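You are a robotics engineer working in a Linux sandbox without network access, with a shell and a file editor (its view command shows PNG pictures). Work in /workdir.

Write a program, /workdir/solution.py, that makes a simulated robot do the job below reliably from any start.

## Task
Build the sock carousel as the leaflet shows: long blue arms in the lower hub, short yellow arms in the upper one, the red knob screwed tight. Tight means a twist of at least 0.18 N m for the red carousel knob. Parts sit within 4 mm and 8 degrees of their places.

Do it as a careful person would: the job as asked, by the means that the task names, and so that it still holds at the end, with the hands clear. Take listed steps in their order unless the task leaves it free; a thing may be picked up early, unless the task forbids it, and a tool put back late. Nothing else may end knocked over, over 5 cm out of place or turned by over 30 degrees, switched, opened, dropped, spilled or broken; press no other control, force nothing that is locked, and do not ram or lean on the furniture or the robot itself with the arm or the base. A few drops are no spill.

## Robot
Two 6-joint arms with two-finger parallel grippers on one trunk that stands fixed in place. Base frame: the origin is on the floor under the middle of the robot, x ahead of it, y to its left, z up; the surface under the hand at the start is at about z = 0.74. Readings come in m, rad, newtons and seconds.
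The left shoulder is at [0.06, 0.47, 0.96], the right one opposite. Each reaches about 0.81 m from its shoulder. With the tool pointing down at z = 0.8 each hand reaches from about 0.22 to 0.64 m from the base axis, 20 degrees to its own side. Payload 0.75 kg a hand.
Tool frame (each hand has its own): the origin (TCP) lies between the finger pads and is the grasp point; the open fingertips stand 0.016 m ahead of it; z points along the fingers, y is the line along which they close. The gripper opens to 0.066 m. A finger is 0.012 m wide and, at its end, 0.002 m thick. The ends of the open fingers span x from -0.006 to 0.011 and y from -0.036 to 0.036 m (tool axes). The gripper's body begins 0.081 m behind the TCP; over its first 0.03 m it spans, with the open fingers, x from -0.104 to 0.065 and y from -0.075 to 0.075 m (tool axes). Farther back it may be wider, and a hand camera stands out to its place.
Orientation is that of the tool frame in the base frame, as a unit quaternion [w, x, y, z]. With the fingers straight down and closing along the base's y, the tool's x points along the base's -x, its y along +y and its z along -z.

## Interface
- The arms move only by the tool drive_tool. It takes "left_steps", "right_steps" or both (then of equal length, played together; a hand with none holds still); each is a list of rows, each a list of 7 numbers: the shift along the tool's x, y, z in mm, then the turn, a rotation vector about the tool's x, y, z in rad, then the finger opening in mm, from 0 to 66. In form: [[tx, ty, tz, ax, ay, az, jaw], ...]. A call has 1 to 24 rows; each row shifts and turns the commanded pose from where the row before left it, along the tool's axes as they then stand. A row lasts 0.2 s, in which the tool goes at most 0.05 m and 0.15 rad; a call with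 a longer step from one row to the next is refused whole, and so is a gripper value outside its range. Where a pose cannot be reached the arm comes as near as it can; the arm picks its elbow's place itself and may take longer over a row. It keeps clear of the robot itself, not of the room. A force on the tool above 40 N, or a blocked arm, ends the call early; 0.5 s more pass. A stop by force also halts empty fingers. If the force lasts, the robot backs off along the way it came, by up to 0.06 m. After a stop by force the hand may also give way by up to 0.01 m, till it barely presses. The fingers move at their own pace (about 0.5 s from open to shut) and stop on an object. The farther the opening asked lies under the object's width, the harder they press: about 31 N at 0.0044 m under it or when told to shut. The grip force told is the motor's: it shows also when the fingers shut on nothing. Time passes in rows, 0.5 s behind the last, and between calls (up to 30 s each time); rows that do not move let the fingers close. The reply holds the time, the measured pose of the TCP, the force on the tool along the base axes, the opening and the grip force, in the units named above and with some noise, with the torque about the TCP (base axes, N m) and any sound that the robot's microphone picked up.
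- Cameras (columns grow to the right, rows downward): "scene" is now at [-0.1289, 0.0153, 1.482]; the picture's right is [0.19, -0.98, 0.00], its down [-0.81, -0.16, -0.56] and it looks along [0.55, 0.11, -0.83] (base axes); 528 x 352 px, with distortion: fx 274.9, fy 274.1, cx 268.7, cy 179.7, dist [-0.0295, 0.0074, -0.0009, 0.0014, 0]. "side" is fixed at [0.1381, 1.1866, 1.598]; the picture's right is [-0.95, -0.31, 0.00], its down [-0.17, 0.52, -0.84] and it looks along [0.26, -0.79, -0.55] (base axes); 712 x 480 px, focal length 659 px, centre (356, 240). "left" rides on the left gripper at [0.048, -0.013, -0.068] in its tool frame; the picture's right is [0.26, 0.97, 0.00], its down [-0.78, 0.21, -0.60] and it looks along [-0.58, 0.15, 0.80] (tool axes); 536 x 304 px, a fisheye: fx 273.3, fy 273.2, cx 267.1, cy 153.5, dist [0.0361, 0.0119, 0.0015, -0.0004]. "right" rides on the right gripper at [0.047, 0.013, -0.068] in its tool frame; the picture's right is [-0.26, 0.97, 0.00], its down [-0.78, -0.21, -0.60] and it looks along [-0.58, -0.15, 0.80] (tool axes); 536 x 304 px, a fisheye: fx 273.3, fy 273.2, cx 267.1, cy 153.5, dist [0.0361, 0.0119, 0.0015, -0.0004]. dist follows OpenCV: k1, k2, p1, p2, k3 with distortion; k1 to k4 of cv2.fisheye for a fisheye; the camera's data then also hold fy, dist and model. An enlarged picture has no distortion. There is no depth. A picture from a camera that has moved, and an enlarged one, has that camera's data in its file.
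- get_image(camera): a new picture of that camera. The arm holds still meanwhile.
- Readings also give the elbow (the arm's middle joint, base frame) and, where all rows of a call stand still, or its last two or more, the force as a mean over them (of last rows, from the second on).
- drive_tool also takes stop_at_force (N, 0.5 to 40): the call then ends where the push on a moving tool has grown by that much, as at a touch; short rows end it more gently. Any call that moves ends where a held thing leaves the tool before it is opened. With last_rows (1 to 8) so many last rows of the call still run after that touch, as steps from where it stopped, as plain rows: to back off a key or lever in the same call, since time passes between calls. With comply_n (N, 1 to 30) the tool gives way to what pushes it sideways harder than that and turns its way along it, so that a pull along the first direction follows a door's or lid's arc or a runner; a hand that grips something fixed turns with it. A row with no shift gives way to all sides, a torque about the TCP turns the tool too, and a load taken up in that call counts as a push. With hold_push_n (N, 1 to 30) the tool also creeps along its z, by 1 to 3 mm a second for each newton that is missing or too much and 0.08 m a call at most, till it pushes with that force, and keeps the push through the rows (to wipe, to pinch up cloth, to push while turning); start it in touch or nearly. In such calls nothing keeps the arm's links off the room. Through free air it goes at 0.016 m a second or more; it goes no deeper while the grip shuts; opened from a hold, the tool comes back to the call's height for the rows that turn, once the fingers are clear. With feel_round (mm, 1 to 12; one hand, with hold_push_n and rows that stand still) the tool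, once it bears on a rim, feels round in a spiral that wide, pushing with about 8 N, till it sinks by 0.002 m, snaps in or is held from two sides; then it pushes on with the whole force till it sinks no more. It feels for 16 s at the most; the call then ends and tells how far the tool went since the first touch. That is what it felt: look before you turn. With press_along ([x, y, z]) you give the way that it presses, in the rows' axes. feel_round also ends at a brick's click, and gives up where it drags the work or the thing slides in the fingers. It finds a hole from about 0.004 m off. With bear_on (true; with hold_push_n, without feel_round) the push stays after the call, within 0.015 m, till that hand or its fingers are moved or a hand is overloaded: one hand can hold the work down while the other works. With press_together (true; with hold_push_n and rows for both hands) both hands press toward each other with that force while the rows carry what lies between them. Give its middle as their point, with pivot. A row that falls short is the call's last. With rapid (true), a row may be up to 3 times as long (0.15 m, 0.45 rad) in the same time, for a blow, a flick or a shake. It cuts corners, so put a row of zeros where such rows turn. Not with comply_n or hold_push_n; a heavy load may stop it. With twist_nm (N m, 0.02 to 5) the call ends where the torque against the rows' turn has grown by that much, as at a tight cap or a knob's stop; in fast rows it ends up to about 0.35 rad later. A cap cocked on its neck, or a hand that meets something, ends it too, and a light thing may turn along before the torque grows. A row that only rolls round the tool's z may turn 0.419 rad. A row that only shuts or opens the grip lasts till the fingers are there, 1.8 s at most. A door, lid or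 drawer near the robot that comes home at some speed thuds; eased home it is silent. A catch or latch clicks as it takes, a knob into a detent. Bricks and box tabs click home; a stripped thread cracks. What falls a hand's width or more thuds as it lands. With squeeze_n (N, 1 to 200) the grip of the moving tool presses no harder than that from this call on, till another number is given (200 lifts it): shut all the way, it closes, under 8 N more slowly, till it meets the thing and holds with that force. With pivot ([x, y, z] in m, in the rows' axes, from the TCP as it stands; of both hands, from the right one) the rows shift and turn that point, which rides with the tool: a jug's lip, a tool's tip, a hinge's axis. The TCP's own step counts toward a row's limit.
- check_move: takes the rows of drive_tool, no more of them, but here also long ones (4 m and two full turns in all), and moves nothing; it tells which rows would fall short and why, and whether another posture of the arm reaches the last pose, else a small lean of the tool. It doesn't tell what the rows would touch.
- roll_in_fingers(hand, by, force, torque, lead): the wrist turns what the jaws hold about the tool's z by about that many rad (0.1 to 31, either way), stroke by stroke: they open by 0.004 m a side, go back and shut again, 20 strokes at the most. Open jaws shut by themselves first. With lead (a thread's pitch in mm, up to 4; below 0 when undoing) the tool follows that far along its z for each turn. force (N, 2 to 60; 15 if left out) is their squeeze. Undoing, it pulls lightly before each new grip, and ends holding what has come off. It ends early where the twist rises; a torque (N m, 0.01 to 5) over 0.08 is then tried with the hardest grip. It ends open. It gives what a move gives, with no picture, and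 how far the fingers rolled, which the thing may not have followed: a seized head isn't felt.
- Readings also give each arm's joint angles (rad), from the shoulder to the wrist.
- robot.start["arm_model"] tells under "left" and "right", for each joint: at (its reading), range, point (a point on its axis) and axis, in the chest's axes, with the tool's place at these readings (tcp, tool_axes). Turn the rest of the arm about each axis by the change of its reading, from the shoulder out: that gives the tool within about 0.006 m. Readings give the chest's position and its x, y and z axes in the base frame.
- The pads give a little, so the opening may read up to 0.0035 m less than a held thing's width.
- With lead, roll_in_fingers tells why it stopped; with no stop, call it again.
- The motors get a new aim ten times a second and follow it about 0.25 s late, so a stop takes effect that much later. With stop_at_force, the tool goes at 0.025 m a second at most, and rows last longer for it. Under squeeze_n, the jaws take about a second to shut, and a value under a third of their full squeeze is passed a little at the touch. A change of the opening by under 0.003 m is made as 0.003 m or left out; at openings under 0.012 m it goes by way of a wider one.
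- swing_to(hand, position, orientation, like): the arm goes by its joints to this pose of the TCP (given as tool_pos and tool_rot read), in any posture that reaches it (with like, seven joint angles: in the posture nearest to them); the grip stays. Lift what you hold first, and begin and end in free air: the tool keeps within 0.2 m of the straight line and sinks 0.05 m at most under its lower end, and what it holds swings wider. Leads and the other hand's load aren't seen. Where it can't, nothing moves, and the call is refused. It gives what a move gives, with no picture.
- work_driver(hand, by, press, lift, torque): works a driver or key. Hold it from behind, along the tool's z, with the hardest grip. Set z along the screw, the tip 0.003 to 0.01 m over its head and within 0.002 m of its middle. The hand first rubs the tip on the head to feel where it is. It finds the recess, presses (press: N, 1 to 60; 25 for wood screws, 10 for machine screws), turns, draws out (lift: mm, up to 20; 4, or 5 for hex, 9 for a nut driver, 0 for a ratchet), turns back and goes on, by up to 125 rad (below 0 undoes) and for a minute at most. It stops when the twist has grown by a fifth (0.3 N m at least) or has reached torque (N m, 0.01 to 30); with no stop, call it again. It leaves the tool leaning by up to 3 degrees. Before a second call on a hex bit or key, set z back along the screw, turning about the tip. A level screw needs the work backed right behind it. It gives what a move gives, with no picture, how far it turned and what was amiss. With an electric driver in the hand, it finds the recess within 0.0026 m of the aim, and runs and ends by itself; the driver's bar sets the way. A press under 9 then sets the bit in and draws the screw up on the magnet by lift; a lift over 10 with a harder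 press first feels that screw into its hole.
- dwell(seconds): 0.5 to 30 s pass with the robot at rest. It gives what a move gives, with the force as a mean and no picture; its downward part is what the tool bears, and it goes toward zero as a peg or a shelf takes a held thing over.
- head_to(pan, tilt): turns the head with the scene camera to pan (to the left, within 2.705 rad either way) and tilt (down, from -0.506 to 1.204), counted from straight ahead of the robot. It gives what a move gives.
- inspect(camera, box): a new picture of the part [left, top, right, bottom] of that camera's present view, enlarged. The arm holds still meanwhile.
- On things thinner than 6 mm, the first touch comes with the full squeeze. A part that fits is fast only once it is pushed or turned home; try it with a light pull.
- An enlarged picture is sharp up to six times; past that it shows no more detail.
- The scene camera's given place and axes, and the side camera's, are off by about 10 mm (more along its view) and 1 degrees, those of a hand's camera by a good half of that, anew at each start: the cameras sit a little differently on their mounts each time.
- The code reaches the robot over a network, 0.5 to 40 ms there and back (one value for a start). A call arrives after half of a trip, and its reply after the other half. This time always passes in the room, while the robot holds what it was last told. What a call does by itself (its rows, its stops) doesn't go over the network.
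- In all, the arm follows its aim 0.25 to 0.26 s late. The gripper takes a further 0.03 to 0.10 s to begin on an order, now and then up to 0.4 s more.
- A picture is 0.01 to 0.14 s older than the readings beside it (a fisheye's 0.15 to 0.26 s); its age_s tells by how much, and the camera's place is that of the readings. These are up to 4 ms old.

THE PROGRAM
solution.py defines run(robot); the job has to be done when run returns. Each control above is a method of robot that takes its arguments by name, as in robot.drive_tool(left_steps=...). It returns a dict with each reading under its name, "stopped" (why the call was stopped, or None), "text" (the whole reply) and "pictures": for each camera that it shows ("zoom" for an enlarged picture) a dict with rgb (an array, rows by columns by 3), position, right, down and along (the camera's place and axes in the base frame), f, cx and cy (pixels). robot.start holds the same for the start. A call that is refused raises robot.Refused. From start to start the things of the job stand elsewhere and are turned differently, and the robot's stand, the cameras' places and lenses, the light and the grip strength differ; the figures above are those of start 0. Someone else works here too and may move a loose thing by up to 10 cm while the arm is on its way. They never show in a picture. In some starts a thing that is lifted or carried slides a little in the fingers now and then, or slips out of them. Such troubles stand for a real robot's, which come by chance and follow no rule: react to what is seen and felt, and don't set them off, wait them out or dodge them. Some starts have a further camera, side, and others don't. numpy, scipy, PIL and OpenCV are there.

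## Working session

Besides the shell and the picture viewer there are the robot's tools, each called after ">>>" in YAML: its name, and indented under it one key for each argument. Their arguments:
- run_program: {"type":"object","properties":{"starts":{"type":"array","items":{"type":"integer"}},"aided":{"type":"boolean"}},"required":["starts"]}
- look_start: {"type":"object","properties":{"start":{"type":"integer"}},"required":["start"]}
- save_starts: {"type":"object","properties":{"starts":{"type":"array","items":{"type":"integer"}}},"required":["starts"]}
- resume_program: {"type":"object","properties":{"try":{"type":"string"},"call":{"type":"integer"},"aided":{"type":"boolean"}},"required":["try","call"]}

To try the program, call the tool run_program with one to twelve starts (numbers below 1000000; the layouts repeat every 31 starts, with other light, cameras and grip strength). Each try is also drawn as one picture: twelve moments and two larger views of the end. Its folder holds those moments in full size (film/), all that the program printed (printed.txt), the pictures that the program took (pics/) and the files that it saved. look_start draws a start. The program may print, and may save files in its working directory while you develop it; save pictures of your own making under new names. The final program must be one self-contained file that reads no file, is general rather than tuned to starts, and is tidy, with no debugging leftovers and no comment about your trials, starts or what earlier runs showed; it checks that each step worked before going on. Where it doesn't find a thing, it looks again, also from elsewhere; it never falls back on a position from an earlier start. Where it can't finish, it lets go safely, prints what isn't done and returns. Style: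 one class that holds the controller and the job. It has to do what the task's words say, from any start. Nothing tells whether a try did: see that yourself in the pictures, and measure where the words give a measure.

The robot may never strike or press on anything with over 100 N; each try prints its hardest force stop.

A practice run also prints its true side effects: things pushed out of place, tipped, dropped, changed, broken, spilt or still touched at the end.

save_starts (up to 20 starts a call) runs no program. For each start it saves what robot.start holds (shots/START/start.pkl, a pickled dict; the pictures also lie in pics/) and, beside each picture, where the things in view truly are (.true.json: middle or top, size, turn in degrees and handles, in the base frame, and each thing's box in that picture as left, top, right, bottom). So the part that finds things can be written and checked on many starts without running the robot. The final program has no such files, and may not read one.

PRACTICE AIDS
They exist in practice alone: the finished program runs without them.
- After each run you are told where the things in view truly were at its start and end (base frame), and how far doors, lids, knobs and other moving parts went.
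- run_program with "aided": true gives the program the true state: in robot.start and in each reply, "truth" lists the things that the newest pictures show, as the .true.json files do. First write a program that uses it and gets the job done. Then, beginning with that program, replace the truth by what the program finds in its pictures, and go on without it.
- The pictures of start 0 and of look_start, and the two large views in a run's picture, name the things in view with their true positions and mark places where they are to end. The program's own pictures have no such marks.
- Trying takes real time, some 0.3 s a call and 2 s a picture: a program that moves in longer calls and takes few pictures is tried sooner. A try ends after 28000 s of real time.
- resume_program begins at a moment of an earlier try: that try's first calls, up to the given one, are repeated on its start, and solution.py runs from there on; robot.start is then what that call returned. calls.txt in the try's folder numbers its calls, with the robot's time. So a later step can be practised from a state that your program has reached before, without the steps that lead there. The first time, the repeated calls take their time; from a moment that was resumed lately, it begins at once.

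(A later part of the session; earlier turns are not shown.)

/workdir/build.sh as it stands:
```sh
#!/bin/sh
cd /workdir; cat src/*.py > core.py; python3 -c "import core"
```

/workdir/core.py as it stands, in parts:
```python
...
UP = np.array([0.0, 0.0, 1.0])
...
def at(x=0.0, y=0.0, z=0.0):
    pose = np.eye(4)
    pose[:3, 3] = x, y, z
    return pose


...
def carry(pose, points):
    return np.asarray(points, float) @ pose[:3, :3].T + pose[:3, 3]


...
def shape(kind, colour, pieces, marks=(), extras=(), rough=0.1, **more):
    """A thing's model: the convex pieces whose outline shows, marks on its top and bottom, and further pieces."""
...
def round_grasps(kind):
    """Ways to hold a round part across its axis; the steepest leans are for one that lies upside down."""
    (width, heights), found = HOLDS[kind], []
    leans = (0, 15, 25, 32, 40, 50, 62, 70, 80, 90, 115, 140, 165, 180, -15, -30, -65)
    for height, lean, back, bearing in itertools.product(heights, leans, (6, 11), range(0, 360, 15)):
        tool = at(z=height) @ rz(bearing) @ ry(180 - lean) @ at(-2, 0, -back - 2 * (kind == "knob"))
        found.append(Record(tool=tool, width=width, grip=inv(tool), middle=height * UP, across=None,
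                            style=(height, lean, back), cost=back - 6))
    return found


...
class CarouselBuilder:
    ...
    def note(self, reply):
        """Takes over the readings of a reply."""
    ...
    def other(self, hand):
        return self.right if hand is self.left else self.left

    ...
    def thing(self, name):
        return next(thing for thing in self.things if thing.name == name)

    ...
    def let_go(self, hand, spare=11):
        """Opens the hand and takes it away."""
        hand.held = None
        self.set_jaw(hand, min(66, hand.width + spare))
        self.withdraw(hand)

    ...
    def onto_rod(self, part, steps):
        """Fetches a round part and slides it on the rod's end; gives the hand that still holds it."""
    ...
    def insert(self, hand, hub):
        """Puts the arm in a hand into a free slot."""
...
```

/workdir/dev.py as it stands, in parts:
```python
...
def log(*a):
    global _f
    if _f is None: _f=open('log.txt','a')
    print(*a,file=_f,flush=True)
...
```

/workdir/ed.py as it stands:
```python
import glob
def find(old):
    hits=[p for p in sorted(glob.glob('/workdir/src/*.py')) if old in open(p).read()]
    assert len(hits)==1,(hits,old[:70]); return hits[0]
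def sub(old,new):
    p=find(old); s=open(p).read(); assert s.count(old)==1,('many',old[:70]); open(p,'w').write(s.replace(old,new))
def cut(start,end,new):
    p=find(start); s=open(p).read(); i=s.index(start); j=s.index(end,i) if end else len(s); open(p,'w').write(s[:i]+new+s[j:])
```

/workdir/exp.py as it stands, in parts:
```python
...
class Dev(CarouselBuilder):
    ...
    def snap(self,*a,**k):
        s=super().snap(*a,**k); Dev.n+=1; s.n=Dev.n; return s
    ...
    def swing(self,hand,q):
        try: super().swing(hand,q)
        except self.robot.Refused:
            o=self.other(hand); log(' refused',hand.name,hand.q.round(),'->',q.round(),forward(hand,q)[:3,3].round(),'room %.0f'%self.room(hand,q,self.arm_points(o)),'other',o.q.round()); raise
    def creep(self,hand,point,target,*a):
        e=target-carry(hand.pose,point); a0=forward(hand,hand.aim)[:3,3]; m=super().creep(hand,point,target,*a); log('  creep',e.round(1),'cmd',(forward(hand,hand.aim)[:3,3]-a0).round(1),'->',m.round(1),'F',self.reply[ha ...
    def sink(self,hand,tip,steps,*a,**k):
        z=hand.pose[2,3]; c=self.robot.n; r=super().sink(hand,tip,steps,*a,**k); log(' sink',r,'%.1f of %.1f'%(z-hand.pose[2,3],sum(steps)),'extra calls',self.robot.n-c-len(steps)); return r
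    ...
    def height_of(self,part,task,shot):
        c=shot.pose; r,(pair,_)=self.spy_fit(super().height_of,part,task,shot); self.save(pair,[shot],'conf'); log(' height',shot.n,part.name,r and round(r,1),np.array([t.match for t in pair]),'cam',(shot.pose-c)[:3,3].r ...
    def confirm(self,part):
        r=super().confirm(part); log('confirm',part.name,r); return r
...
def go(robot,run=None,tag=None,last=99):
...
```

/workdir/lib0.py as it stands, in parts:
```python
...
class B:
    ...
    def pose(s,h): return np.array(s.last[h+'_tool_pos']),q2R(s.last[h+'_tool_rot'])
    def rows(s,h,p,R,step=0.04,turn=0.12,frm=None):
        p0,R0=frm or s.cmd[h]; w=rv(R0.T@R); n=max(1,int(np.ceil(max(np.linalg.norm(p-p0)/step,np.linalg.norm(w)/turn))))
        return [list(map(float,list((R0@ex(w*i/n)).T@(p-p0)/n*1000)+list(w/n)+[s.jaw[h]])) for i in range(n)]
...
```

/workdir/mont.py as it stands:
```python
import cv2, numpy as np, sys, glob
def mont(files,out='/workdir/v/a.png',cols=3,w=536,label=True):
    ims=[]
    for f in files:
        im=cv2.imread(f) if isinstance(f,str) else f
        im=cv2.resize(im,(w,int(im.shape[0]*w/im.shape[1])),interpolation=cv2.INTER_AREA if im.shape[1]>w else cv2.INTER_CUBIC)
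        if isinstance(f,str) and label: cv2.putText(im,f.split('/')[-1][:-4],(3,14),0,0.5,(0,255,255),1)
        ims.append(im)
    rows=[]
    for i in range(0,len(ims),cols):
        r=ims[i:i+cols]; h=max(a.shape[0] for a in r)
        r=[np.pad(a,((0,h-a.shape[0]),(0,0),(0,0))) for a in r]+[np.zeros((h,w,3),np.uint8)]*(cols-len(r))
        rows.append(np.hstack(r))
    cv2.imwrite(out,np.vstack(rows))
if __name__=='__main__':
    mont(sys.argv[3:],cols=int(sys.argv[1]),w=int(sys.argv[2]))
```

```bash
cd /workdir; ls runs/025_start2 | head -80; grep -v "^  creep\|^  glide" runs/025_start2/log.txt | cut -c1-330 | head -120
```

```text
247_exam.jpg
248_exam.jpg
249_cover.jpg
250_grip.jpg
251_obs.jpg
252_obs.jpg
253_obs.jpg
254_grip.jpg
255_obs.jpg
256_obs.jpg
257_obs.jpg
258_conf.jpg
259_turn.jpg
260_turn.jpg
261_turn.jpg
262_turn.jpg
263_turn.jpg
264_turn.jpg
265_turn.jpg
266_turn.jpg
267_turn.jpg
268_turn.jpg
269_turn.jpg
270_turn.jpg
271_turn.jpg
272_turn.jpg
273_turn.jpg
274_turn.jpg
275_turn.jpg
276_turn.jpg
277_turn.jpg
278_turn.jpg
279_turn.jpg
280_turn.jpg
281_turn.jpg
282_turn.jpg
283_turn.jpg
284_turn.jpg
285_turn.jpg
286_turn.jpg
287_turn.jpg
288_turn.jpg
289_exam.jpg
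290_exam.jpg
291_knob.jpg
292_grip.jpg
293_obs.jpg
294_obs.jpg
295_obs.jpg
296_conf.jpg
297_conf.jpg
298_conf.jpg
299_foot.jpg
300_turn.jpg
301_turn.jpg
302_turn.jpg
303_turn.jpg
304_exam.jpg
305_exam.jpg
306_exam.jpg
307_exam.jpg
308_exam.jpg
309_exam.jpg
310_exam.jpg
311_exam.jpg
312_exam.jpg
313_foot.jpg
314_turn.jpg
315_turn.jpg
316_turn.jpg
317_turn.jpg
318_exam.jpg
319_exam.jpg
320_exam.jpg
321_exam.jpg
322_exam.jpg
323_exam.jpg
324_exam.jpg
325_exam.jpg
326_exam.jpg
STEP 17 add_round ['cover']
 examine 247 cover 0.95 [ 445.3 -361.4  746.2] hd -0 tilt 0
plan cover [ 445. -361.  746.] ('right', 'right', (15, 40, 11), (15, 40, 11), 'room 6.4 cost 16', array([  -3.,   50.,   92.,   44.,   62., -137.])) 2.4s
 locate 249 cover 0.83 124 [ 445.01 -361.11  746.17] [-0.3   0.27  0.    0.01  0.01  0.16]
  jaw right (0, 200) 54.8 27.9 [ 1.1 -0.1 -0.3]
 grip 250 [ 0.3 -0.4  0.9  0.5 -0.6  0.6]
enter right cover cost=7.0 q=[ 63.  44.  47. -14.  52.  23.] fall=6 low=[ 63.  45.  56. -16.  42.  27.]
 observe [251] True 0.75 0.83 part [ 0.1 -0.6  0.1 -0.5  0.5  0. ] work [ 2.1 -0.3  0.5] [ 0.  0. -0.] cam [ 2.3  2.5 -0.6] sep 0 tip [-1.7 -1.4 24.6]
 observe [252, 253] True 0.81 0.61 part [-0.1  0.4 -0.2  0.5  0.1  0. ] work [-12.4   2.7   1.6] [-0.  0. -0.] cam [-2.   3.  -1.4] [ 2.5  1.1 -0.8] sep 69 tip [9.7 8.6 6.3]
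 sink False 5.0 of 20.1 extra calls 8
 grip 254 [ 0.2 -0.3  0.6 -0.2 -0.8  0.5]
 observe [255] True 0.77 0.62 part [-0.1  0.1 -0.1  0.   0.7 -0. ] work [11.2 -1.  -1.2] [0. 0. 0.] cam [ 2.6  1.8 -1.1] sep 0 tip [ -6.6 -11.4  28.2]
 observe [256, 257] True 0.90 0.73 part [ 0.1 -0.2 -0.3  0.3  0.1 -0. ] work [ 0.3 -2.2 -4.1] [0. 0. 0.] cam [ 2.4  1.4 -3.2] [-2.   3.1 -0.3] sep 65 tip [-1.4 -0.7 10.7]
 sink True 22.5 of 19.8 extra calls 0
 sink True 6.3 of 7.8 extra calls 0
 sink True 4.9 of 5.0 extra calls 0
 height 258 cover 0.6 [0.98 0.69] cam [ 1.2  2.5 -4.4]
confirm cover True
CHECKPOINT 17 call 80 t 1968.9 real 222 cpu 11
STEP 18 line_up []
 find_turn 259 [0.28 0.05 0.   0.   0.01 0.37] [40.1 41.6 40.3 40.3 40.  40.3]
 find_turn 261 [0.28 0.88 0.02 0.   0.   0.94] [45.9 47.4 45.8 45.7 46.3 44.9]
turn -5.546442528618002
  jaw left (0,) 0.0 21.9 [ 0.1 -0.4  0.3]
 find_turn 263 [0.31 0.86 0.03 0.   0.02 0.94] [46.1 47.2 47.3 46.5 45.7 44.9]
 turned 0.3
 find_turn 265 [0.32 0.03 0.   0.01 0.01 0.36] [37.5 40.1 38.5 38.5 39.9 40.2]
 find_turn 267 [0.31 0.86 0.02 0.   0.   0.94] [46.  46.9 45.  46.3 46.5 44.7]
turn -6.480183805046124
  jaw left (0,) 0.0 19.5 [ 0.1 -0.4  0.3]
 find_turn 269 [0.33 0.91 0.05 0.   0.01 0.94] [46.  47.  46.7 45.4 45.5 44.8]
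 turned -0.0
 find_turn 271 [0.31 0.05 0.   0.01 0.01 0.37] [40.  40.8 39.4 39.6 40.1 40.2]
 find_turn 273 [0.34 0.88 0.01 0.   0.   0.94] [45.9 46.7 45.3 45.9 46.1 44.7]
turn -5.737290001395621
  jaw left (0,) 0.0 21.8 [ 0.1 -0.4  0.5]
 find_turn 275 [0.3  0.9  0.01 0.   0.01 0.94] [46.  46.6 43.9 44.  43.2 44.6]
 turned -1.3
 find_turn 277 [0.35 0.06 0.   0.01 0.02 0.37] [39.4 41.2 40.  39.8 40.2 40.2]
 find_turn 279 [0.32 0.9  0.02 0.   0.   0.94] [45.7 46.2 45.2 44.4 44.4 44.5]
turn -4.69586429851941
  jaw left (0,) 0.0 22.3 [-0.  -0.4  0.3]
 find_turn 281 [0.29 0.89 0.01 0.   0.02 0.91] [45.9 46.5 44.  44.3 44.3 44.2]
 turned -0.3
 find_turn 283 [0.32 0.06 0.   0.01 0.02 0.38] [39.9 41.7 40.2 40.1 40.4 40.1]
 find_turn 285 [0.29 0.91 0.01 0.   0.   0.9 ] [45.9 46.2 44.2 44.7 44.7 44.3]
turn -4.3140692828904434
  jaw left (0,) 0.0 21.8 [-0.  -0.3  0.3]
 find_turn 287 [0.31 0.9  0.01 0.   0.01 0.94] [46.  46.5 45.  44.5 44.5 44.6]
 turned 0.2
CHECKPOINT 18 call 187 t 2083.1 real 476 cpu 40
STEP 19 screw_knob []
 examine 289 knob 0.90 [453.5 540.1 739.8] hd 0 tilt 0
plan knob [453. 540. 740.] ('left', 'left', (20, 0, 6), (20, 0, 6), 'room 8.0 cost 24', array([ 10.,  41.,  97.,   0.,  42., -50.])) 0.5s
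 locate 291 knob 0.62 34 [453.66 540.   739.84] [ 0.18 -0.13  0.   -0.    0.    0.  ]
  jaw left (0, 200) 28.6 27.7 [-0.5  0.1 -0.6]
 grip 292 [-0.  -0.6  1.4 -0.   0.7  0. ]
enter left knob cost=23.0 q=[-50.  45.  36.   0.  98. -79.] fall=0 low=[-50.  44.  45.   0.  90. -80.]
 observe [293] True 1.00 0.60 part [ 0.1  0.4 -0.3  1.4 -1.5  0. ] work [-3.   2.   4.9] [0. 0. 0.] cam [-3.4  1.7  1.2] sep 0 tip [ 4.2 -0.3 20. ]
 observe [294, 295] True 0.96 0.75 part [-0.1 -0.2 -0.  -1.6  0.9  0. ] work [ 0.9 -4.9  0.6] [-0. -0.  0.] cam [-2.9  1.2  1.3] [-0.8 -2.3  1.8] sep 67 tip [-4.3  4.3  7.8]
 sink True 4.7 of 5.9 extra calls 0
 sink True 3.4 of 6.0 extra calls 0
STOP roll_in_fingers the force on the tool changed by as much as was asked; the commanded pose is now the measured one
TEXT 231 roll_in_fingers stopped: the force on the tool changed by as much as was asked; the commanded pose is now the measured one | fingers rolled: 4.328 | strokes: 3
 height 296 knob 7.0 [0.83 0.93] cam [-1.9 -2.9  2.8]
 height 297 knob 6.8 [0.87 0.86] cam [-0.1 -0.1  1.1]
 height 298 knob 6.9 [0.94 0.91] cam [-0.2 -4.4  0.8]
confirm knob False
PRINT Setback: the knob is not on its seat. ['screw_knob', 'miss']
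 locate 299 foot 0.72 34 [385.94  74.95 740.48] [-1.73  0.92  0.48 -0.01 -0.01  0.  ]
 find_turn 300 [0.36 0.02 0.   0.01 0.02 0.38] [40.6 40.8 40.4 40.4 40.9 39.8]
 find_turn 302 [0.29 0.93 0.02 0.   0.   0.94] [45.7 45.3 45.7 45.  45.1 43.8]
 examine 304 knob 0.50 [647.7 113.2 748.3] hd -150 tilt 73
 examine 305 knob 0.00 [389. 181. 740.] hd 0 tilt 0
 examine 307 knob 0.00 [ 297. -495.  740.] hd 0 tilt 0
 examine 309 knob 0.00 [463. -55. 740.] hd 0 tilt 0
 examine 311 knob 0.00 [ 645. -243.  740.] hd 0 tilt 0
PRINT Setback: the knob is nowhere to be seen. ['recover', 'find_again']
 locate 313 foot 0.72 33 [385.77  75.06 740.4 ] [-1.9   1.03  0.4  -0.   -0.02  0.  ]
 find_turn 314 [0.34 0.02 0.   0.01 0.03 0.36] [41.8 41.  40.4 40.3 43.2 39.9]
 find_turn 316 [0.31 0.93 0.02 0.   0.   0.91] [45.  45.2 44.8 43.  43.  43.6]
 examine 318 knob 0.50 [647.6 113.3 748.3] hd -150 tilt 73
 examine 319 knob 0.00 [531. 187. 740.] hd 0 tilt 0
 examine 321 knob 0.00 [ 545. -125.  740.] hd 0 tilt 0
 examine 323 knob 0.00 [461. -55. 740.] hd 0 tilt 0
 examine 325 knob 0.00 [ 533. -239.  740.] hd 0 tilt 0
PRINT Setback: the knob is nowhere to be seen. ['recover', 'find_again']
 locate 327 foot 0.73 34 [386.11  75.07 740.44] [-1.56  1.04  0.44 -0.02 -0.02  0.  ]
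 find_turn 328 [0.32 0.   0.   0.01 0.02 0.35] [38.7 39.8 38.9 38.8 40.3 39.8]
 find_turn 330 [0.31 0.94 0.02 0.   0.   0.93] [45.3 45.2 44.7 43.9 43.9 43.6]
 examine 332 knob 0.50 [647.6 113.3 748.3] hd -150 tilt 73
 examine 333 knob 0.00 [499. 203. 740.] hd 0 tilt 0
 examine 335 knob 0.00 [ 297. -495.  740.] hd 0 tilt 0
 examine 337 knob 0.00 [465. -55. 740.] hd 0 tilt 0
 examine 339 knob 0.00 [ 539. -239.  740.] hd 0 tilt 0
PRINT Setback: the knob is nowhere to be seen. ['recover', 'find_again']
FAILED Traceback (most recent call last):
  File "/workdir/exp.py", line 95, in go
    log('STEP',k,step[0].__name__,[a for a in step[1:] if not isinstance(a,Record)]); b.persist(*step); b.checkpoint(k)
                                                                                      ~~~~~~~~~^^^^^^^
  File "/workdir/core.py", line 2241, in persist
    raise RuntimeError("too many setbacks")
RuntimeError: too many setbacks
```

View /workdir/runs/025_start2/film.png

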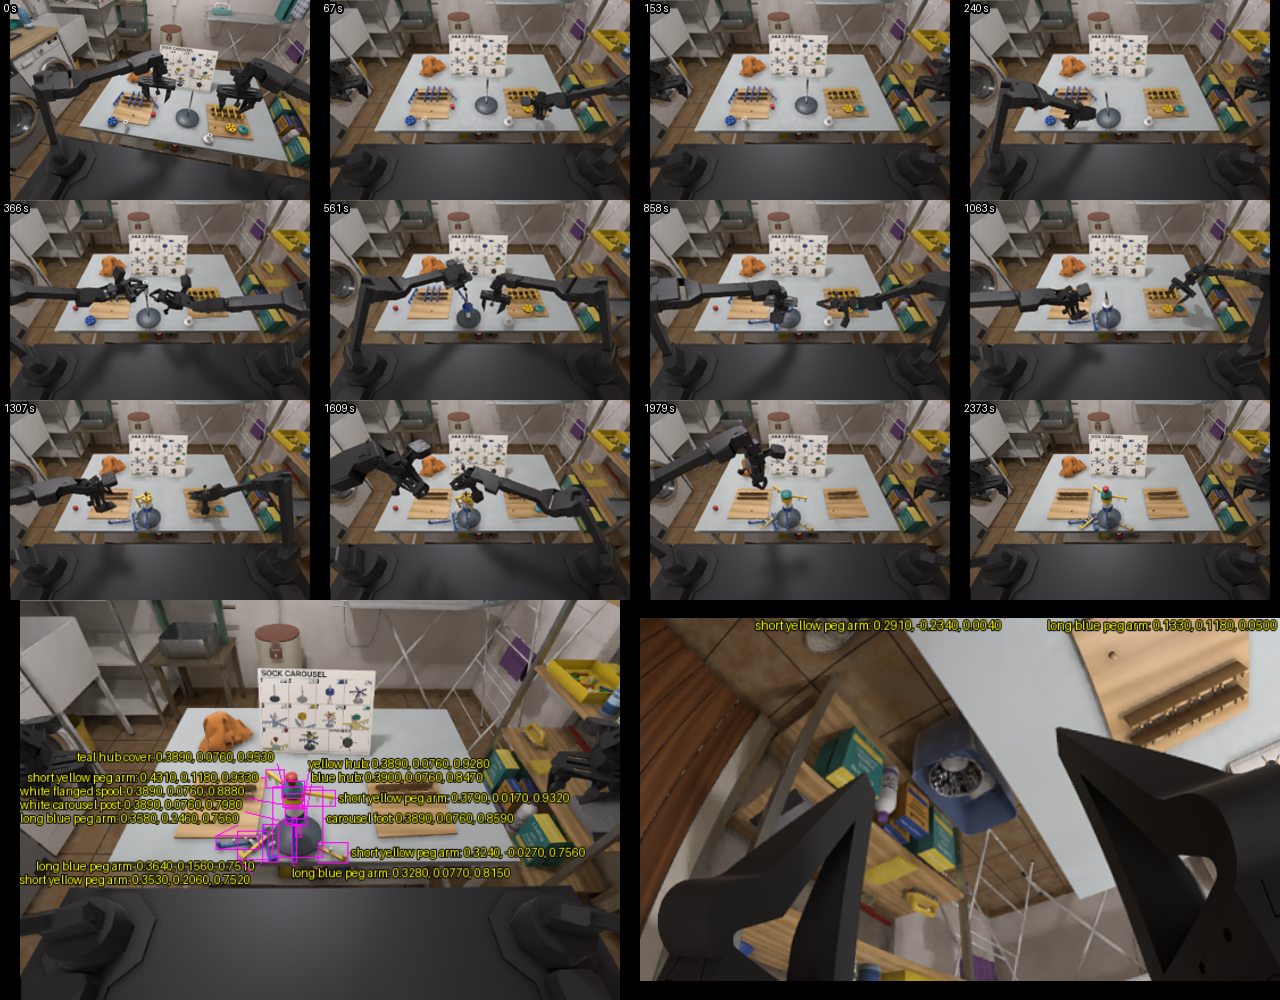

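```bash
cd /workdir/runs/025_start2; ls | grep -v jpg; wc -l calls.txt; grep -n roll_in calls.txt | cut -c1-400; sed -n '1755,1762p' calls.txt | cut -c1-250; awk '/STEP 19/{f=1} f' log.txt | head -40 | cut -c1-220; python3 ../../mont.py 4 400 252_obs.jpg 253_obs.jpg 258_conf.jpg 292_grip.jpg 294_obs.jpg 295_obs.jpg 296_conf.jpg 297_conf.jpg
```

```text
calls.txt
cp_17.pkl
cp_18.pkl
film
film.png
log.txt
pics
printed.txt
solution.py
start.pkl
2032 calls.txt
1759:1759 2177.3 s roll_in_fingers
1755 2128.2 s drive_tool
1756 2128.9 s drive_tool
1757 2129.7 s drive_tool
1758 2130.4 s drive_tool
1759 2177.3 s roll_in_fingers
1760 2178.0 s swing_to
1761 2178.9 s drive_tool
1762 2180.3 s drive_tool
STEP 19 screw_knob []
 examine 289 knob 0.90 [453.5 540.1 739.8] hd 0 tilt 0
plan knob [453. 540. 740.] ('left', 'left', (20, 0, 6), (20, 0, 6), 'room 8.0 cost 24', array([ 10.,  41.,  97.,   0.,  42., -50.])) 0.5s
 locate 291 knob 0.62 34 [453.66 540.   739.84] [ 0.18 -0.13  0.   -0.    0.    0.  ]
  glide left [455. 542. 790.] miss [-0.5 -0.3  0.8] [ 0.3 -0.2 -0.1] q [ 10.  38.  97.   0.  45. -50.] F [0.9, 0.8, 2.2] w 48.9
  creep [-0.5 -0.3 -4.2] cmd [-0.3 -1.6 -4.2] -> [-0.7  1.3  0.3] F [1.4, 1.0, 4.3]
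  creep [-0.7  1.3 -0.7] cmd [-1.1  3.7 -0.7] -> [0.7 0.1 0.4] F [2.2, 1.0, 3.0]
  creep [ 0.7  0.1 -7.6] cmd [ 7.2 -0.9 -4.2] -> [-0.6 -0.8 -0.7] F [-7.6, -1.2, 2.4]
  creep [-0.6 -0.8 -8.7] cmd [ -6.6  -1.9 -12.1] -> [-0.2 -0.7 -0.6] F [2.9, 0.2, 3.1]
  jaw left (0, 200) 28.6 27.7 [-0.5  0.1 -0.6]
  glide left [454. 542. 813.] miss [0.6 0.2 0.4] [ 0.2 -0.1  0. ] q [ 10.  35.  96.   0.  49. -50.] F [-1.4, -0.3, -5.8] w 28.6
 grip 292 [-0.  -0.6  1.4 -0.   0.7  0. ]
enter left knob cost=23.0 q=[-50.  45.  36.   0.  98. -79.] fall=0 low=[-50.  44.  45.   0.  90. -80.]
 observe [293] True 1.00 0.60 part [ 0.1  0.4 -0.3  1.4 -1.5  0. ] work [-3.   2.   4.9] [0. 0. 0.] cam [-3.4  1.7  1.2] sep 0 tip [ 4.2 -0.3 20. ]
  glide left [ 390.   81. 1025.] miss [ 0.1  1.3 -1.2] [-0.4 -0.2  0. ] q [-49.  45.  36.  -2.  99. -80.] F [-5.2, 5.4, -3.5] w 28.4
  creep [  0.1   1.5 -10.2] cmd [ 0.4  1.3 -8.1] -> [ 0.7 -0.6  1.8] F [7.3, -9.5, 4.7]
 observe [294, 295] True 0.96 0.75 part [-0.1 -0.2 -0.  -1.6  0.9  0. ] work [ 0.9 -4.9  0.6] [-0. -0.  0.] cam [-2.9  1.2  1.3] [-0.8 -2.3  1.8] sep 67 tip [-4.3  4.3  7.8]
  creep [ 1.6 -5.9 -1.8] cmd [  2.  -11.1  -9.8] -> [-0.7  1.8 -1. ] F [-10.0, 12.2, -5.3]
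  creep [-0.7  1.8 -3. ] cmd [-0.9  6.9  5.9] -> [ 0.7 -0.8  1.3] F [7.9, -9.8, 5.3]
  creep [ 0.7 -0.8  0.3] cmd [ 3.1 -3.9 -6.2] -> [-0.2 -0.1  0.1] F [-7.6, 9.0, -4.5]
  creep [-0.1 -0.  -5.9] cmd [-4.7  1.1 -0.4] -> [ 0.3  0.2 -1.2] F [7.4, -9.0, 4.6]
 sink True 4.7 of 5.9 extra calls 0
  creep [ 0.  0. -2.] cmd [ 0.1  0.1 -1.5] -> [ 0.3  0.  -0.9] F [7.6, -8.2, 3.7]
  creep [ 0.1  0.  -2. ] cmd [ 2.1  1.7 -1.8] -> [0.7 0.  0.2] F [5.4, -6.8, 4.3]
  creep [ 0.3  0.  -2. ] cmd [ 0.4  0.  -2.1] -> [ 0.5 -0.2 -1.9] F [6.4, -9.3, 11.3]
 sink True 3.4 of 6.0 extra calls 0
STOP roll_in_fingers the force on the tool changed by as much as was asked; the commanded pose is now the measured one
TEXT 231 roll_in_fingers stopped: the force on the tool changed by as much as was asked; the commanded pose is now the measured one | fingers rolled: 4.328 | strokes: 3
  glide left [ 389.   77. 1054.] miss [ 0.5 -0.9  0.2] [-0.1 -0.1 -0.1] q [-49.  48.  25.  -2. 108. 119.] F [-11.4, 12.9, -8.1] w 65.9
 height 296 knob 7.0 [0.83 0.93] cam [-1.9 -2.9  2.8]
 height 297 knob 6.8 [0.87 0.86] cam [-0.1 -0.1  1.1]
 height 298 knob 6.9 [0.94 0.91] cam [-0.2 -4.4  0.8]
confirm knob False
PRINT Setback: the knob is not on its seat. ['screw_knob', 'miss']
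 locate 299 foot 0.72 34 [385.94  74.95 740.48] [-1.73  0.92  0.48 -0.01 -0.01  0.  ]
 find_turn 300 [0.36 0.02 0.   0.01 0.02 0.38] [40.6 40.8 40.4 40.4 40.9 39.8]
 find_turn 302 [0.29 0.93 0.02 0.   0.   0.94] [45.7 45.3 45.7 45.  45.1 43.8]
 examine 304 knob 0.50 [647.7 113.2 748.3] hd -150 tilt 73
 examine 305 knob 0.00 [389. 181. 740.] hd 0 tilt 0
 examine 307 knob 0.00 [ 297. -495.  740.] hd 0 tilt 0
```

View /workdir/v/a.png

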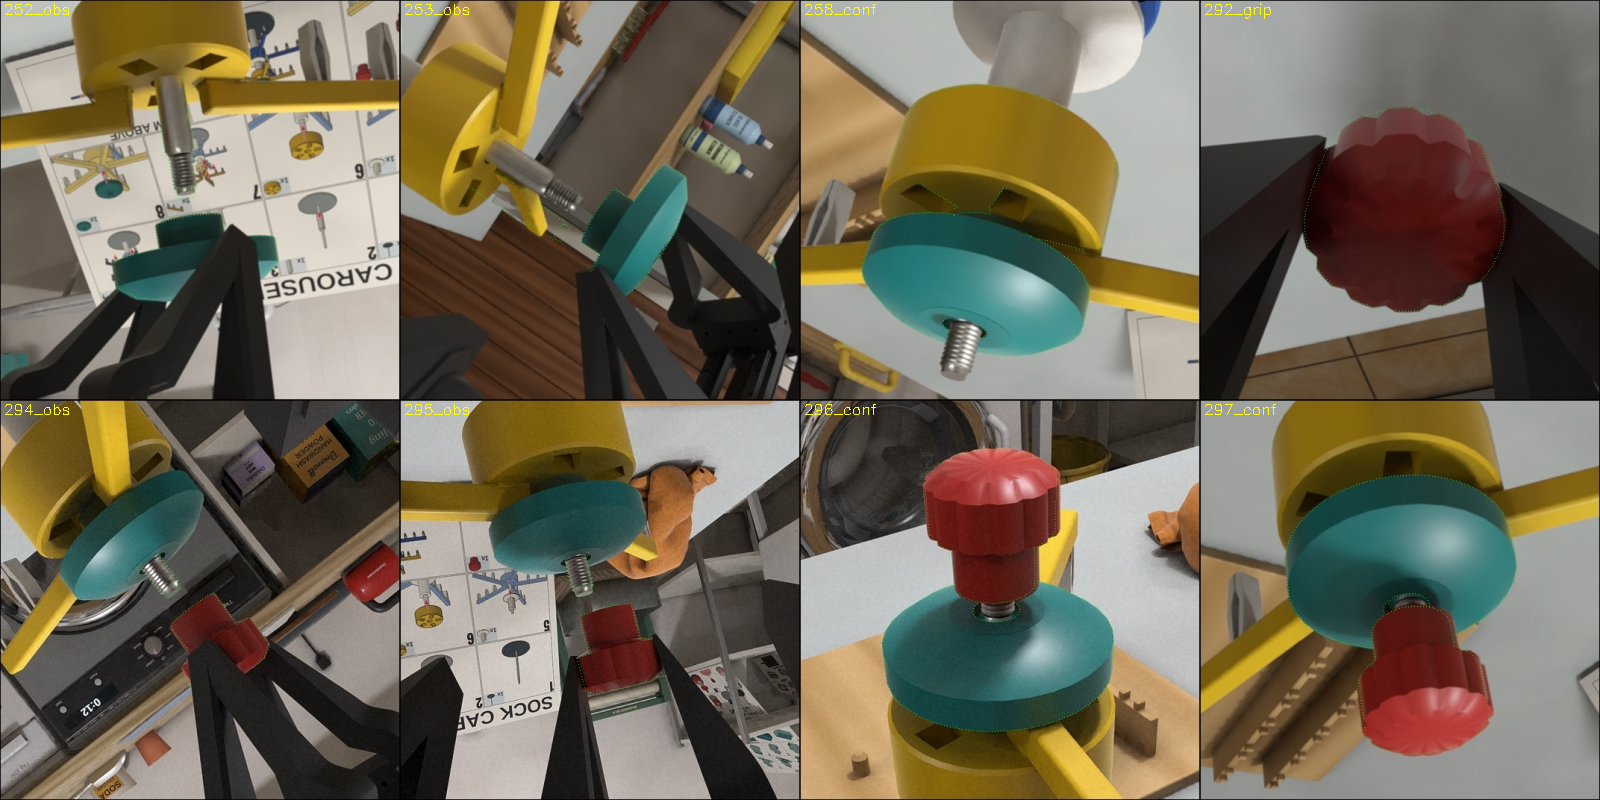

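```bash
cd /workdir; python3 - <<'E'
from ed import *
sub('''@ at(-2, 0, -back - 2 * (kind == "knob"))''','''@ at(*((0, 0, -back - 2) if kind == "knob" else (-2, 0, -back)))''')
E
./build.sh
cat > e3.py <<'E'
from exp import *
def knob_exp(b,plan):
    knob=b.thing('knob'); hand=b.onto_rod(knob,[]); b.sink(hand,np.zeros(3),[2,2],False)
    task=knob.task; hand.held=None; n=hand.name; r=b.robot
    def show(tag):
        R=b.reply; log(tag,'t',R['time'],'q6 %.1f'%hand.q[5],'p',hand.pose[:3,3].round(1),'F',R[n+'_contact_force'],'T',R[n+'_wrist_torque'],'w %.1f'%hand.width,R[n+'_grasp_force'],R['stopped'])
    def height():
        b.rested=True; pts=np.vstack([carry(task.place(),knob.shape.key),carry(task.base.pose,task.base.shape.key)])
        shot=b.snap(b.other(hand),pts,25); b.height_of(knob,task,shot)
    def roll(deg,jaw,step=0.4,**k):
        c=int(abs(np.radians(deg))/step)+1; rows=[[0,0,0,0,0,float(np.radians(deg)/c),jaw]]*c
        for i in range(0,c,24):
            b.note(r.drive_tool(**{n+'_steps':rows[i:i+24]},**k)); show(' roll %.0f %s'%(deg,k))
            if b.reply['stopped']: return True
    def jaw(w,sq): b.note(r.drive_tool(**{n+'_steps':[[0,0,0,0,0,0,w]]},squeeze_n=sq)); show(' jaw')
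    show('start'); p0=hand.pose
    def regrip(sq,dz):
        jaw(42,200); hand.jaw=42; q=hand.q.copy(); q[5]=-165; b.swing(hand,q); show(' back'); height()
        tip=np.zeros(3)
        for _ in range(2):
            m=b.creep(hand,tip,p0[:3,3]-dz*UP)
            if norm(m)<1: break
        jaw(0,sq)
    tight=False
    for k in range(11):
        log('STROKE',k)
        stop=roll(165-hand.q[5],0,0.2 if k>3 else 0.4,hold_push_n=4,twist_nm=0.15,squeeze_n=15)
        regrip(15,min(1.1*(k+1),7))
        if stop and k>2: break
    log('FINAL')
    b.note(r.drive_tool(**{n+'_steps':[[0,0,0,0,0,0,0]]*8},hold_push_n=10,bear_on=True)); show('push')
    for k in range(10):
        roll(3,0,hold_push_n=10)
        if k%3==2: height()
        if abs(b.reply[n+'_wrist_torque'][2])>0.4: break
    regrip(15,7)
    b.note(r.roll_in_fingers(hand=n,by=6,force=15,torque=0.3,lead=1.25)); show('rif'); height()
    b.swing(hand,hand.q); hand.jaw=hand.width; knob.pose=task.place(); b.let_go(hand); b.confirm(knob)
def main(robot):
    b=go(robot,'022_start2',16,17)
    try: knob_exp(b,0)
    except Exception: log('FAILED',traceback.format_exc())
E
cat > solution.py <<'E'
import sys; sys.path.insert(0,'/workdir')
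from e3 import *
def run(robot): main(robot)
E
cd /tmp && python3 -c "import runpy; runpy.run_path('/workdir/solution.py')['run']"
```

```text
(no output)
```

>>> resume_program:
  try: "022_start2"
  call: 1528

```text
start 2: the program ran to its end; ended at 2143 s after 178 calls; force stops 0; side effects: sa long on the floor; sa short on the floor; picture: runs/026_start2/film.png
truly, at the start (base frame, m): carousel foot middle [0.487, -0.034, 0.859], turned 88.0 degrees; blue hub middle [0.361, 0.418, 0.757], turned 67.0 degrees; long blue peg arm middle [0.554, 0.457, 0.759], turned 170.0 degrees; long blue peg arm middle [0.568, 0.365, 0.768], turned 0.0 degrees; long blue peg arm middle [0.568, 0.325, 0.768], turned 0.0 degrees; long blue peg arm middle [0.568, 0.285, 0.768], turned 0.0 degrees; long blue peg arm middle [0.572, 0.205, 0.763], turned -139.0 degrees; yellow hub middle [0.445, -0.292, 0.76], turned -87.0 degrees; short yellow peg arm middle [0.556, -0.206, 0.768], turned 3.0 degrees; short yellow peg arm middle [0.559, -0.246, 0.768], turned 3.0 degrees; short yellow peg arm middle [0.561, -0.286, 0.768], turned 3.0 degrees; short yellow peg arm middle [0.563, -0.326, 0.768], turned 3.0 degrees; short yellow peg arm middle [0.565, -0.366, 0.768], turned 3.0 degrees; white carousel post middle [0.336, 0.315, 0.777], turned 128.0 degrees; white flanged spool middle [0.352, -0.161, 0.768], turned -35.0 degrees; teal hub cover middle [0.446, -0.365, 0.761], turned 86.0 degrees
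truly, at the end (base frame, m): carousel foot middle [0.394, 0.074, 0.859], turned 61.0 degrees; blue hub middle [0.395, 0.074, 0.848], turned 36.0 degrees; long blue peg arm middle [0.133, 0.118, 0.05], turned -40.0 degrees; long blue peg arm middle [0.339, 0.103, 0.815], turned 149.0 degrees; long blue peg arm middle [0.243, 0.37, 0.004], turned 53.0 degrees; long blue peg arm middle [0.358, 0.246, 0.756], turned -80.0 degrees; long blue peg arm middle [0.364, 0.158, 0.75], turned 15.0 degrees; yellow hub middle [0.394, 0.074, 0.928], turned 15.0 degrees; short yellow peg arm middle [0.352, 0.206, 0.752], turned -44.0 degrees; short yellow peg arm middle [0.452, 0.09, 0.933], turned 15.0 degrees; short yellow peg arm middle [0.315, -0.029, 0.756], turned 69.0 degrees; short yellow peg arm middle [0.291, -0.234, 0.004], turned 131.0 degrees; short yellow peg arm middle [0.356, 0.028, 0.932], turned -129.0 degrees; white carousel post middle [0.394, 0.074, 0.798], turned 135.0 degrees; white flanged spool middle [0.394, 0.074, 0.888], turned -112.0 degrees; teal hub cover middle [0.395, 0.074, 0.953], turned 3.0 degrees
```

```bash
cd /workdir; awk '/^start/{f=1} f' runs/026_start2/log.txt | grep -v "^  creep" | cut -c1-260; grep -E "FAILED|PRINT|CHECK" runs/026_start2/log.txt
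```

```text
start t 1985.1 q6 24.8 p [ 387.    76.3 1000.3] F [13.0, -14.2, 6.1] T [0.23, 0.35, -0.02] w 28.6 28.0 None
STROKE 0
 roll 140 {'hold_push_n': 4, 'twist_nm': 0.15, 'squeeze_n': 15} t 1987.5 q6 164.7 p [388.1  75.  998.9] F [11.0, -12.9, 8.3] T [0.1, 0.22, 0.03] w 28.9 14.5 None
 jaw t 1988.5 q6 165.1 p [388.   76.5 997.1] F [5.2, -6.7, 1.8] T [-0.14, -0.07, 0.03] w 41.8 0.0 None
 back t 1993.4 q6 -165.2 p [388.2  76.7 997.4] F [-3.3, 4.8, -4.4] T [-0.19, -0.08, -0.06] w 41.8 0.1 None
 height 262 knob 7.0 [0.94 0.72] cam [-3.7 -1.1  2. ]
 jaw t 1996.6 q6 -165.2 p [387.1  76.3 997.9] F [1.0, -5.2, 2.3] T [-0.14, 0.05, -0.06] w 28.6 13.0 None
STROKE 1
 roll 330 {'hold_push_n': 4, 'twist_nm': 0.15, 'squeeze_n': 15} t 2000.5 q6 164.3 p [387.2  75.7 994.2] F [-1.1, -0.7, 7.6] T [-0.03, 0.11, 0.04] w 28.9 13.7 None
 jaw t 2002.1 q6 164.3 p [387.   75.8 994.3] F [-1.9, 1.9, -0.8] T [-0.14, -0.06, 0.02] w 41.8 0.0 None
 back t 2007.0 q6 -165.1 p [387.2  75.4 994.6] F [4.3, -4.3, 1.8] T [0.05, 0.05, -0.05] w 41.8 0.1 None
 height 263 knob 5.9 [0.93 0.7 ] cam [-4.  -0.9  1.8]
 jaw t 2010.0 q6 -165.1 p [387.1  76.2 998.9] F [-0.8, -0.5, -0.3] T [0.05, 0.1, 0.04] w 28.9 13.6 None
STROKE 2
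 roll 330 {'hold_push_n': 4, 'twist_nm': 0.15, 'squeeze_n': 15} t 2013.5 q6 164.1 p [387.3  75.6 995.4] F [0.0, -1.4, 8.5] T [0.17, 0.3, 0.03] w 28.9 14.0 None
 jaw t 2015.2 q6 164.3 p [386.9  76.  995.4] F [-0.2, 1.7, -1.8] T [-0.07, 0.01, 0.02] w 42.1 0.1 None
 back t 2020.2 q6 -165.2 p [386.8  75.9 994.9] F [1.5, -2.6, 0.2] T [-0.05, 0.0, 0.03] w 42.1 0.0 None
 height 264 knob 4.7 [0.99 0.72] cam [-4.  -1.1  1.9]
 jaw t 2023.4 q6 -165.1 p [387.2  76.3 995.6] F [7.8, -10.4, 6.7] T [0.23, 0.22, -0.03] w 28.9 13.0 None
STROKE 3
 roll 330 {'hold_push_n': 4, 'twist_nm': 0.15, 'squeeze_n': 15} t 2027.3 q6 164.4 p [387.3  75.8 991.7] F [0.9, -2.7, 12.9] T [0.1, 0.15, 0.0] w 28.9 13.9 None
 jaw t 2029.0 q6 164.6 p [387.2  75.9 991.8] F [-2.6, 5.0, -2.1] T [-0.15, -0.04, -0.05] w 41.8 0.1 None
 back t 2034.0 q6 -165.0 p [387.2  75.7 991.9] F [1.5, -2.7, -0.4] T [0.0, -0.06, 0.01] w 41.8 0.2 None
 height 265 knob 3.6 [0.98 0.74] cam [-4.2 -1.1  2.2]
 jaw t 2037.2 q6 -165.4 p [387.1  76.1 993.9] F [3.1, -2.4, 0.2] T [-0.09, -0.09, 0.03] w 28.9 13.6 None
STROKE 4
 roll 330 {'hold_push_n': 4, 'twist_nm': 0.15, 'squeeze_n': 15} t 2044.1 q6 107.3 p [387.5  74.8 987.7] F [3.6, -3.3, 14.4] T [0.35, 0.27, 0.02] w 28.1 13.5 None
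 roll 330 {'hold_push_n': 4, 'twist_nm': 0.15, 'squeeze_n': 15} t 2045.6 q6 164.1 p [387.   74.9 986.5] F [1.0, 2.1, 10.4] T [0.16, 0.33, 0.05] w 27.8 12.5 None
 jaw t 2047.8 q6 164.3 p [386.9  75.2 986.5] F [-2.9, 3.0, -2.1] T [-0.13, -0.05, 0.0] w 41.8 0.1 None
 back t 2052.7 q6 -165.1 p [387.3  74.7 986.7] F [3.8, -4.3, 1.0] T [0.19, 0.05, -0.05] w 41.8 0.1 None
 height 266 knob 2.4 [0.95 0.72] cam [-3.2 -1.2  1.9]
 jaw t 2055.4 q6 -165.0 p [386.8  76.8 997.7] F [-1.7, 1.4, 0.0] T [0.07, -0.19, 0.0] w 28.9 12.9 None
STROKE 5
 roll 330 {'hold_push_n': 4, 'twist_nm': 0.15, 'squeeze_n': 15} t 2062.0 q6 107.4 p [387.2  75.1 992.7] F [-8.3, 8.3, -0.9] T [-0.27, -0.04, 0.06] w 29.7 15.0 None
 roll 330 {'hold_push_n': 4, 'twist_nm': 0.15, 'squeeze_n': 15} t 2063.5 q6 164.3 p [388.6  74.3 991.9] F [-1.7, 1.8, 9.9] T [0.1, 0.29, 0.03] w 28.9 14.2 None
 jaw t 2065.2 q6 164.5 p [388.1  75.1 991.6] F [-3.3, 3.4, -2.5] T [-0.16, -0.04, 0.0] w 42.1 0.2 None
 back t 2070.2 q6 -165.1 p [388.3  75.  991.5] F [6.3, -6.6, 3.1] T [0.24, 0.11, -0.03] w 42.1 0.0 None
 height 267 knob 1.3 [0.98 0.74] cam [-3.3 -0.8  2.1]
 jaw t 2072.9 q6 -165.3 p [387.4  76.8 995.6] F [3.1, -0.7, -0.2] T [-0.05, 0.05, -0.02] w 28.9 13.6 None
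STROKE 6
 roll 330 {'hold_push_n': 4, 'twist_nm': 0.15, 'squeeze_n': 15} t 2080.4 q6 107.3 p [388.7  73.7 990.1] F [-0.5, 2.5, 11.0] T [0.09, 0.11, 0.03] w 29.4 14.9 None
 roll 330 {'hold_push_n': 4, 'twist_nm': 0.15, 'squeeze_n': 15} t 2081.9 q6 164.1 p [390.2  74.4 988.6] F [-0.6, 3.4, 10.6] T [0.14, 0.09, 0.1] w 28.9 13.9 None
 jaw t 2084.1 q6 164.2 p [389.5  75.2 988.2] F [-2.7, 3.4, -2.2] T [-0.12, -0.06, -0.02] w 41.8 0.0 None
 back t 2088.9 q6 -165.1 p [389.6  75.1 988.5] F [2.3, -3.1, 1.0] T [0.18, 0.04, 0.01] w 41.8 0.0 None
 height 268 knob 0.2 [0.99 0.61] cam [-6.  -1.8  1.6]
 jaw t 2092.6 q6 -165.8 p [388.8  77.3 992.5] F [4.2, -1.6, -1.2] T [-0.18, -0.31, -0.01] w 28.9 13.7 None
STROKE 7
STOP drive_tool stopped in row 3 (left hand): the torque grew by the amount asked; the commanded pose is now the measured one
TEXT 144 drive_tool stopped in row 3 (left hand): the torque grew by the amount asked; the commanded pose is now the measured one
 roll 331 {'hold_push_n': 4, 'twist_nm': 0.15, 'squeeze_n': 15} t 2093.9 q6 -143.3 p [389.3  78.  991.5] F [-5.1, 5.7, 0.6] T [-0.25, -0.27, -0.1] w 29.4 14.4 stopped in row 3 (left hand): the torque grew by the amount asked; the commanded pose is now the meas
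 jaw t 2095.2 q6 -143.4 p [389.3  78.  991.5] F [-1.1, 1.3, -0.6] T [-0.05, 0.04, 0.01] w 42.1 0.0 None
 back t 2096.2 q6 -164.9 p [389.8  78.1 991.6] F [2.7, -4.6, 1.7] T [0.15, 0.06, 0.04] w 42.1 0.1 None
 height 269 knob 0.1 [0.97 0.68] cam [-5.5 -1.5  1.2]
 jaw t 2098.5 q6 -165.9 p [388.9  77.5 994. ] F [1.2, 0.5, -0.7] T [0.22, 0.08, -0.04] w 29.2 13.8 None
FINAL
push t 2100.6 q6 -166.1 p [390.   75.6 994.2] F [2.0, -0.6, 13.8] T [0.3, 0.27, -0.07] w 29.2 13.8 None
 roll 3 {'hold_push_n': 10} t 2101.4 q6 -163.8 p [390.   75.7 994.2] F [-0.1, 2.6, 10.1] T [0.04, 0.27, 0.14] w 29.2 13.3 None
 roll 3 {'hold_push_n': 10} t 2102.1 q6 -160.6 p [391.7  75.7 994.1] F [4.1, -0.2, 15.9] T [0.12, 0.38, 0.16] w 29.2 14.0 None
 roll 3 {'hold_push_n': 10} t 2102.8 q6 -157.8 p [393.3  77.1 993.5] F [3.2, 1.8, 3.7] T [0.02, 0.46, 0.15] w 29.4 13.6 None
 height 270 knob -0.0 [0.98 0.54] cam [-8.3  0.2  0.9]
 roll 3 {'hold_push_n': 10} t 2103.6 q6 -154.8 p [393.8  76.8 993.2] F [2.0, 2.0, 12.3] T [0.12, 0.44, 0.19] w 29.4 14.8 None
 roll 3 {'hold_push_n': 10} t 2104.3 q6 -151.8 p [394.4  76.1 992.5] F [4.0, -0.1, 16.5] T [0.17, 0.41, 0.11] w 29.4 14.9 None
 roll 3 {'hold_push_n': 10} t 2105.1 q6 -149.3 p [394.2  76.  992.4] F [2.2, 3.2, 10.8] T [-0.01, 0.21, 0.26] w 29.4 14.6 None
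 height 271 knob -0.4 [0.92 0.4 ] cam [-7.2  0.4  0.9]
 roll 3 {'hold_push_n': 10} t 2105.9 q6 -146.2 p [394.4  75.9 992.1] F [3.7, 0.0, 15.2] T [0.17, 0.41, 0.27] w 29.4 14.6 None
 roll 3 {'hold_push_n': 10} t 2106.7 q6 -143.3 p [394.2  75.7 991.9] F [2.6, 3.1, 12.2] T [0.17, 0.3, 0.28] w 29.7 14.9 None
 roll 3 {'hold_push_n': 10} t 2107.6 q6 -140.1 p [394.3  75.6 991.6] F [2.7, 2.6, 13.2] T [0.16, 0.34, 0.27] w 29.4 14.9 None
 height 272 knob None [0.93 0.07] cam [-2.4  2.6  6.8]
 roll 3 {'hold_push_n': 10} t 2108.6 q6 -137.0 p [394.1  75.4 991.2] F [1.1, 2.6, 9.7] T [0.18, 0.38, 0.24] w 29.4 15.1 None
 jaw t 2109.3 q6 -136.3 p [390.3  73.1 986.8] F [2.3, -0.9, 3.8] T [0.23, 0.13, -0.01] w 41.6 0.0 None
 back t 2110.4 q6 -164.7 p [389.9  72.7 986.4] F [-0.5, -0.4, -1.4] T [0.08, -0.03, 0.0] w 41.6 0.1 None
 height 273 knob 0.1 [0.88 0.48] cam [-9.2 -0.2  1.2]
 jaw t 2114.6 q6 -165.7 p [391.1  79.6 994.9] F [10.0, -6.0, 0.6] T [0.24, 0.0, 0.04] w 29.2 13.2 None
STOP roll_in_fingers the twist at the wrist rose to the torque asked for
TEXT 170 roll_in_fingers fingers rolled: 0.838 | strokes: 2 | stopped: the twist at the wrist rose to the torque asked for
rif t 2135.1 q6 -130.9 p [393.   81.9 988.9] F [0.4, 0.5, -0.2] T [0.0, 0.05, 0.02] w 65.9 0.1 the twist at the wrist rose to the torque asked for
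 height 274 knob 0.5 [0.92 0.54] cam [-8.5  1.4  2. ]
  glide left [ 387.   89. 1038.] miss [ 1.2 -0.4 -0.6] [-0.  -0.1  0.2] q [ -49.   32.   55.   -0.   82. -131.] F [0.0, 0.0, -5.0] w 65.9
 height 275 knob -0.1 [0.9  0.98] cam [-7.4  1.3  3. ]
confirm knob True
CHECKPOINT 17 call 49 t 1937.7 real 157 cpu 8
```

```bash
cd /workdir/runs/026_start2; python3 ../../mont.py 4 400 267_conf.jpg 268_conf.jpg 269_conf.jpg 270_conf.jpg 271_conf.jpg 272_conf.jpg 273_conf.jpg 274_conf.jpg; cat printed.txt | tail -5; tail -5 calls.txt
```

```text
1702 2138.6 s drive_tool
1703 2140.5 s swing_to
1704 2142.0 s swing_to
1705 2143.0 s dwell
1706 2143.0 s inspect
```

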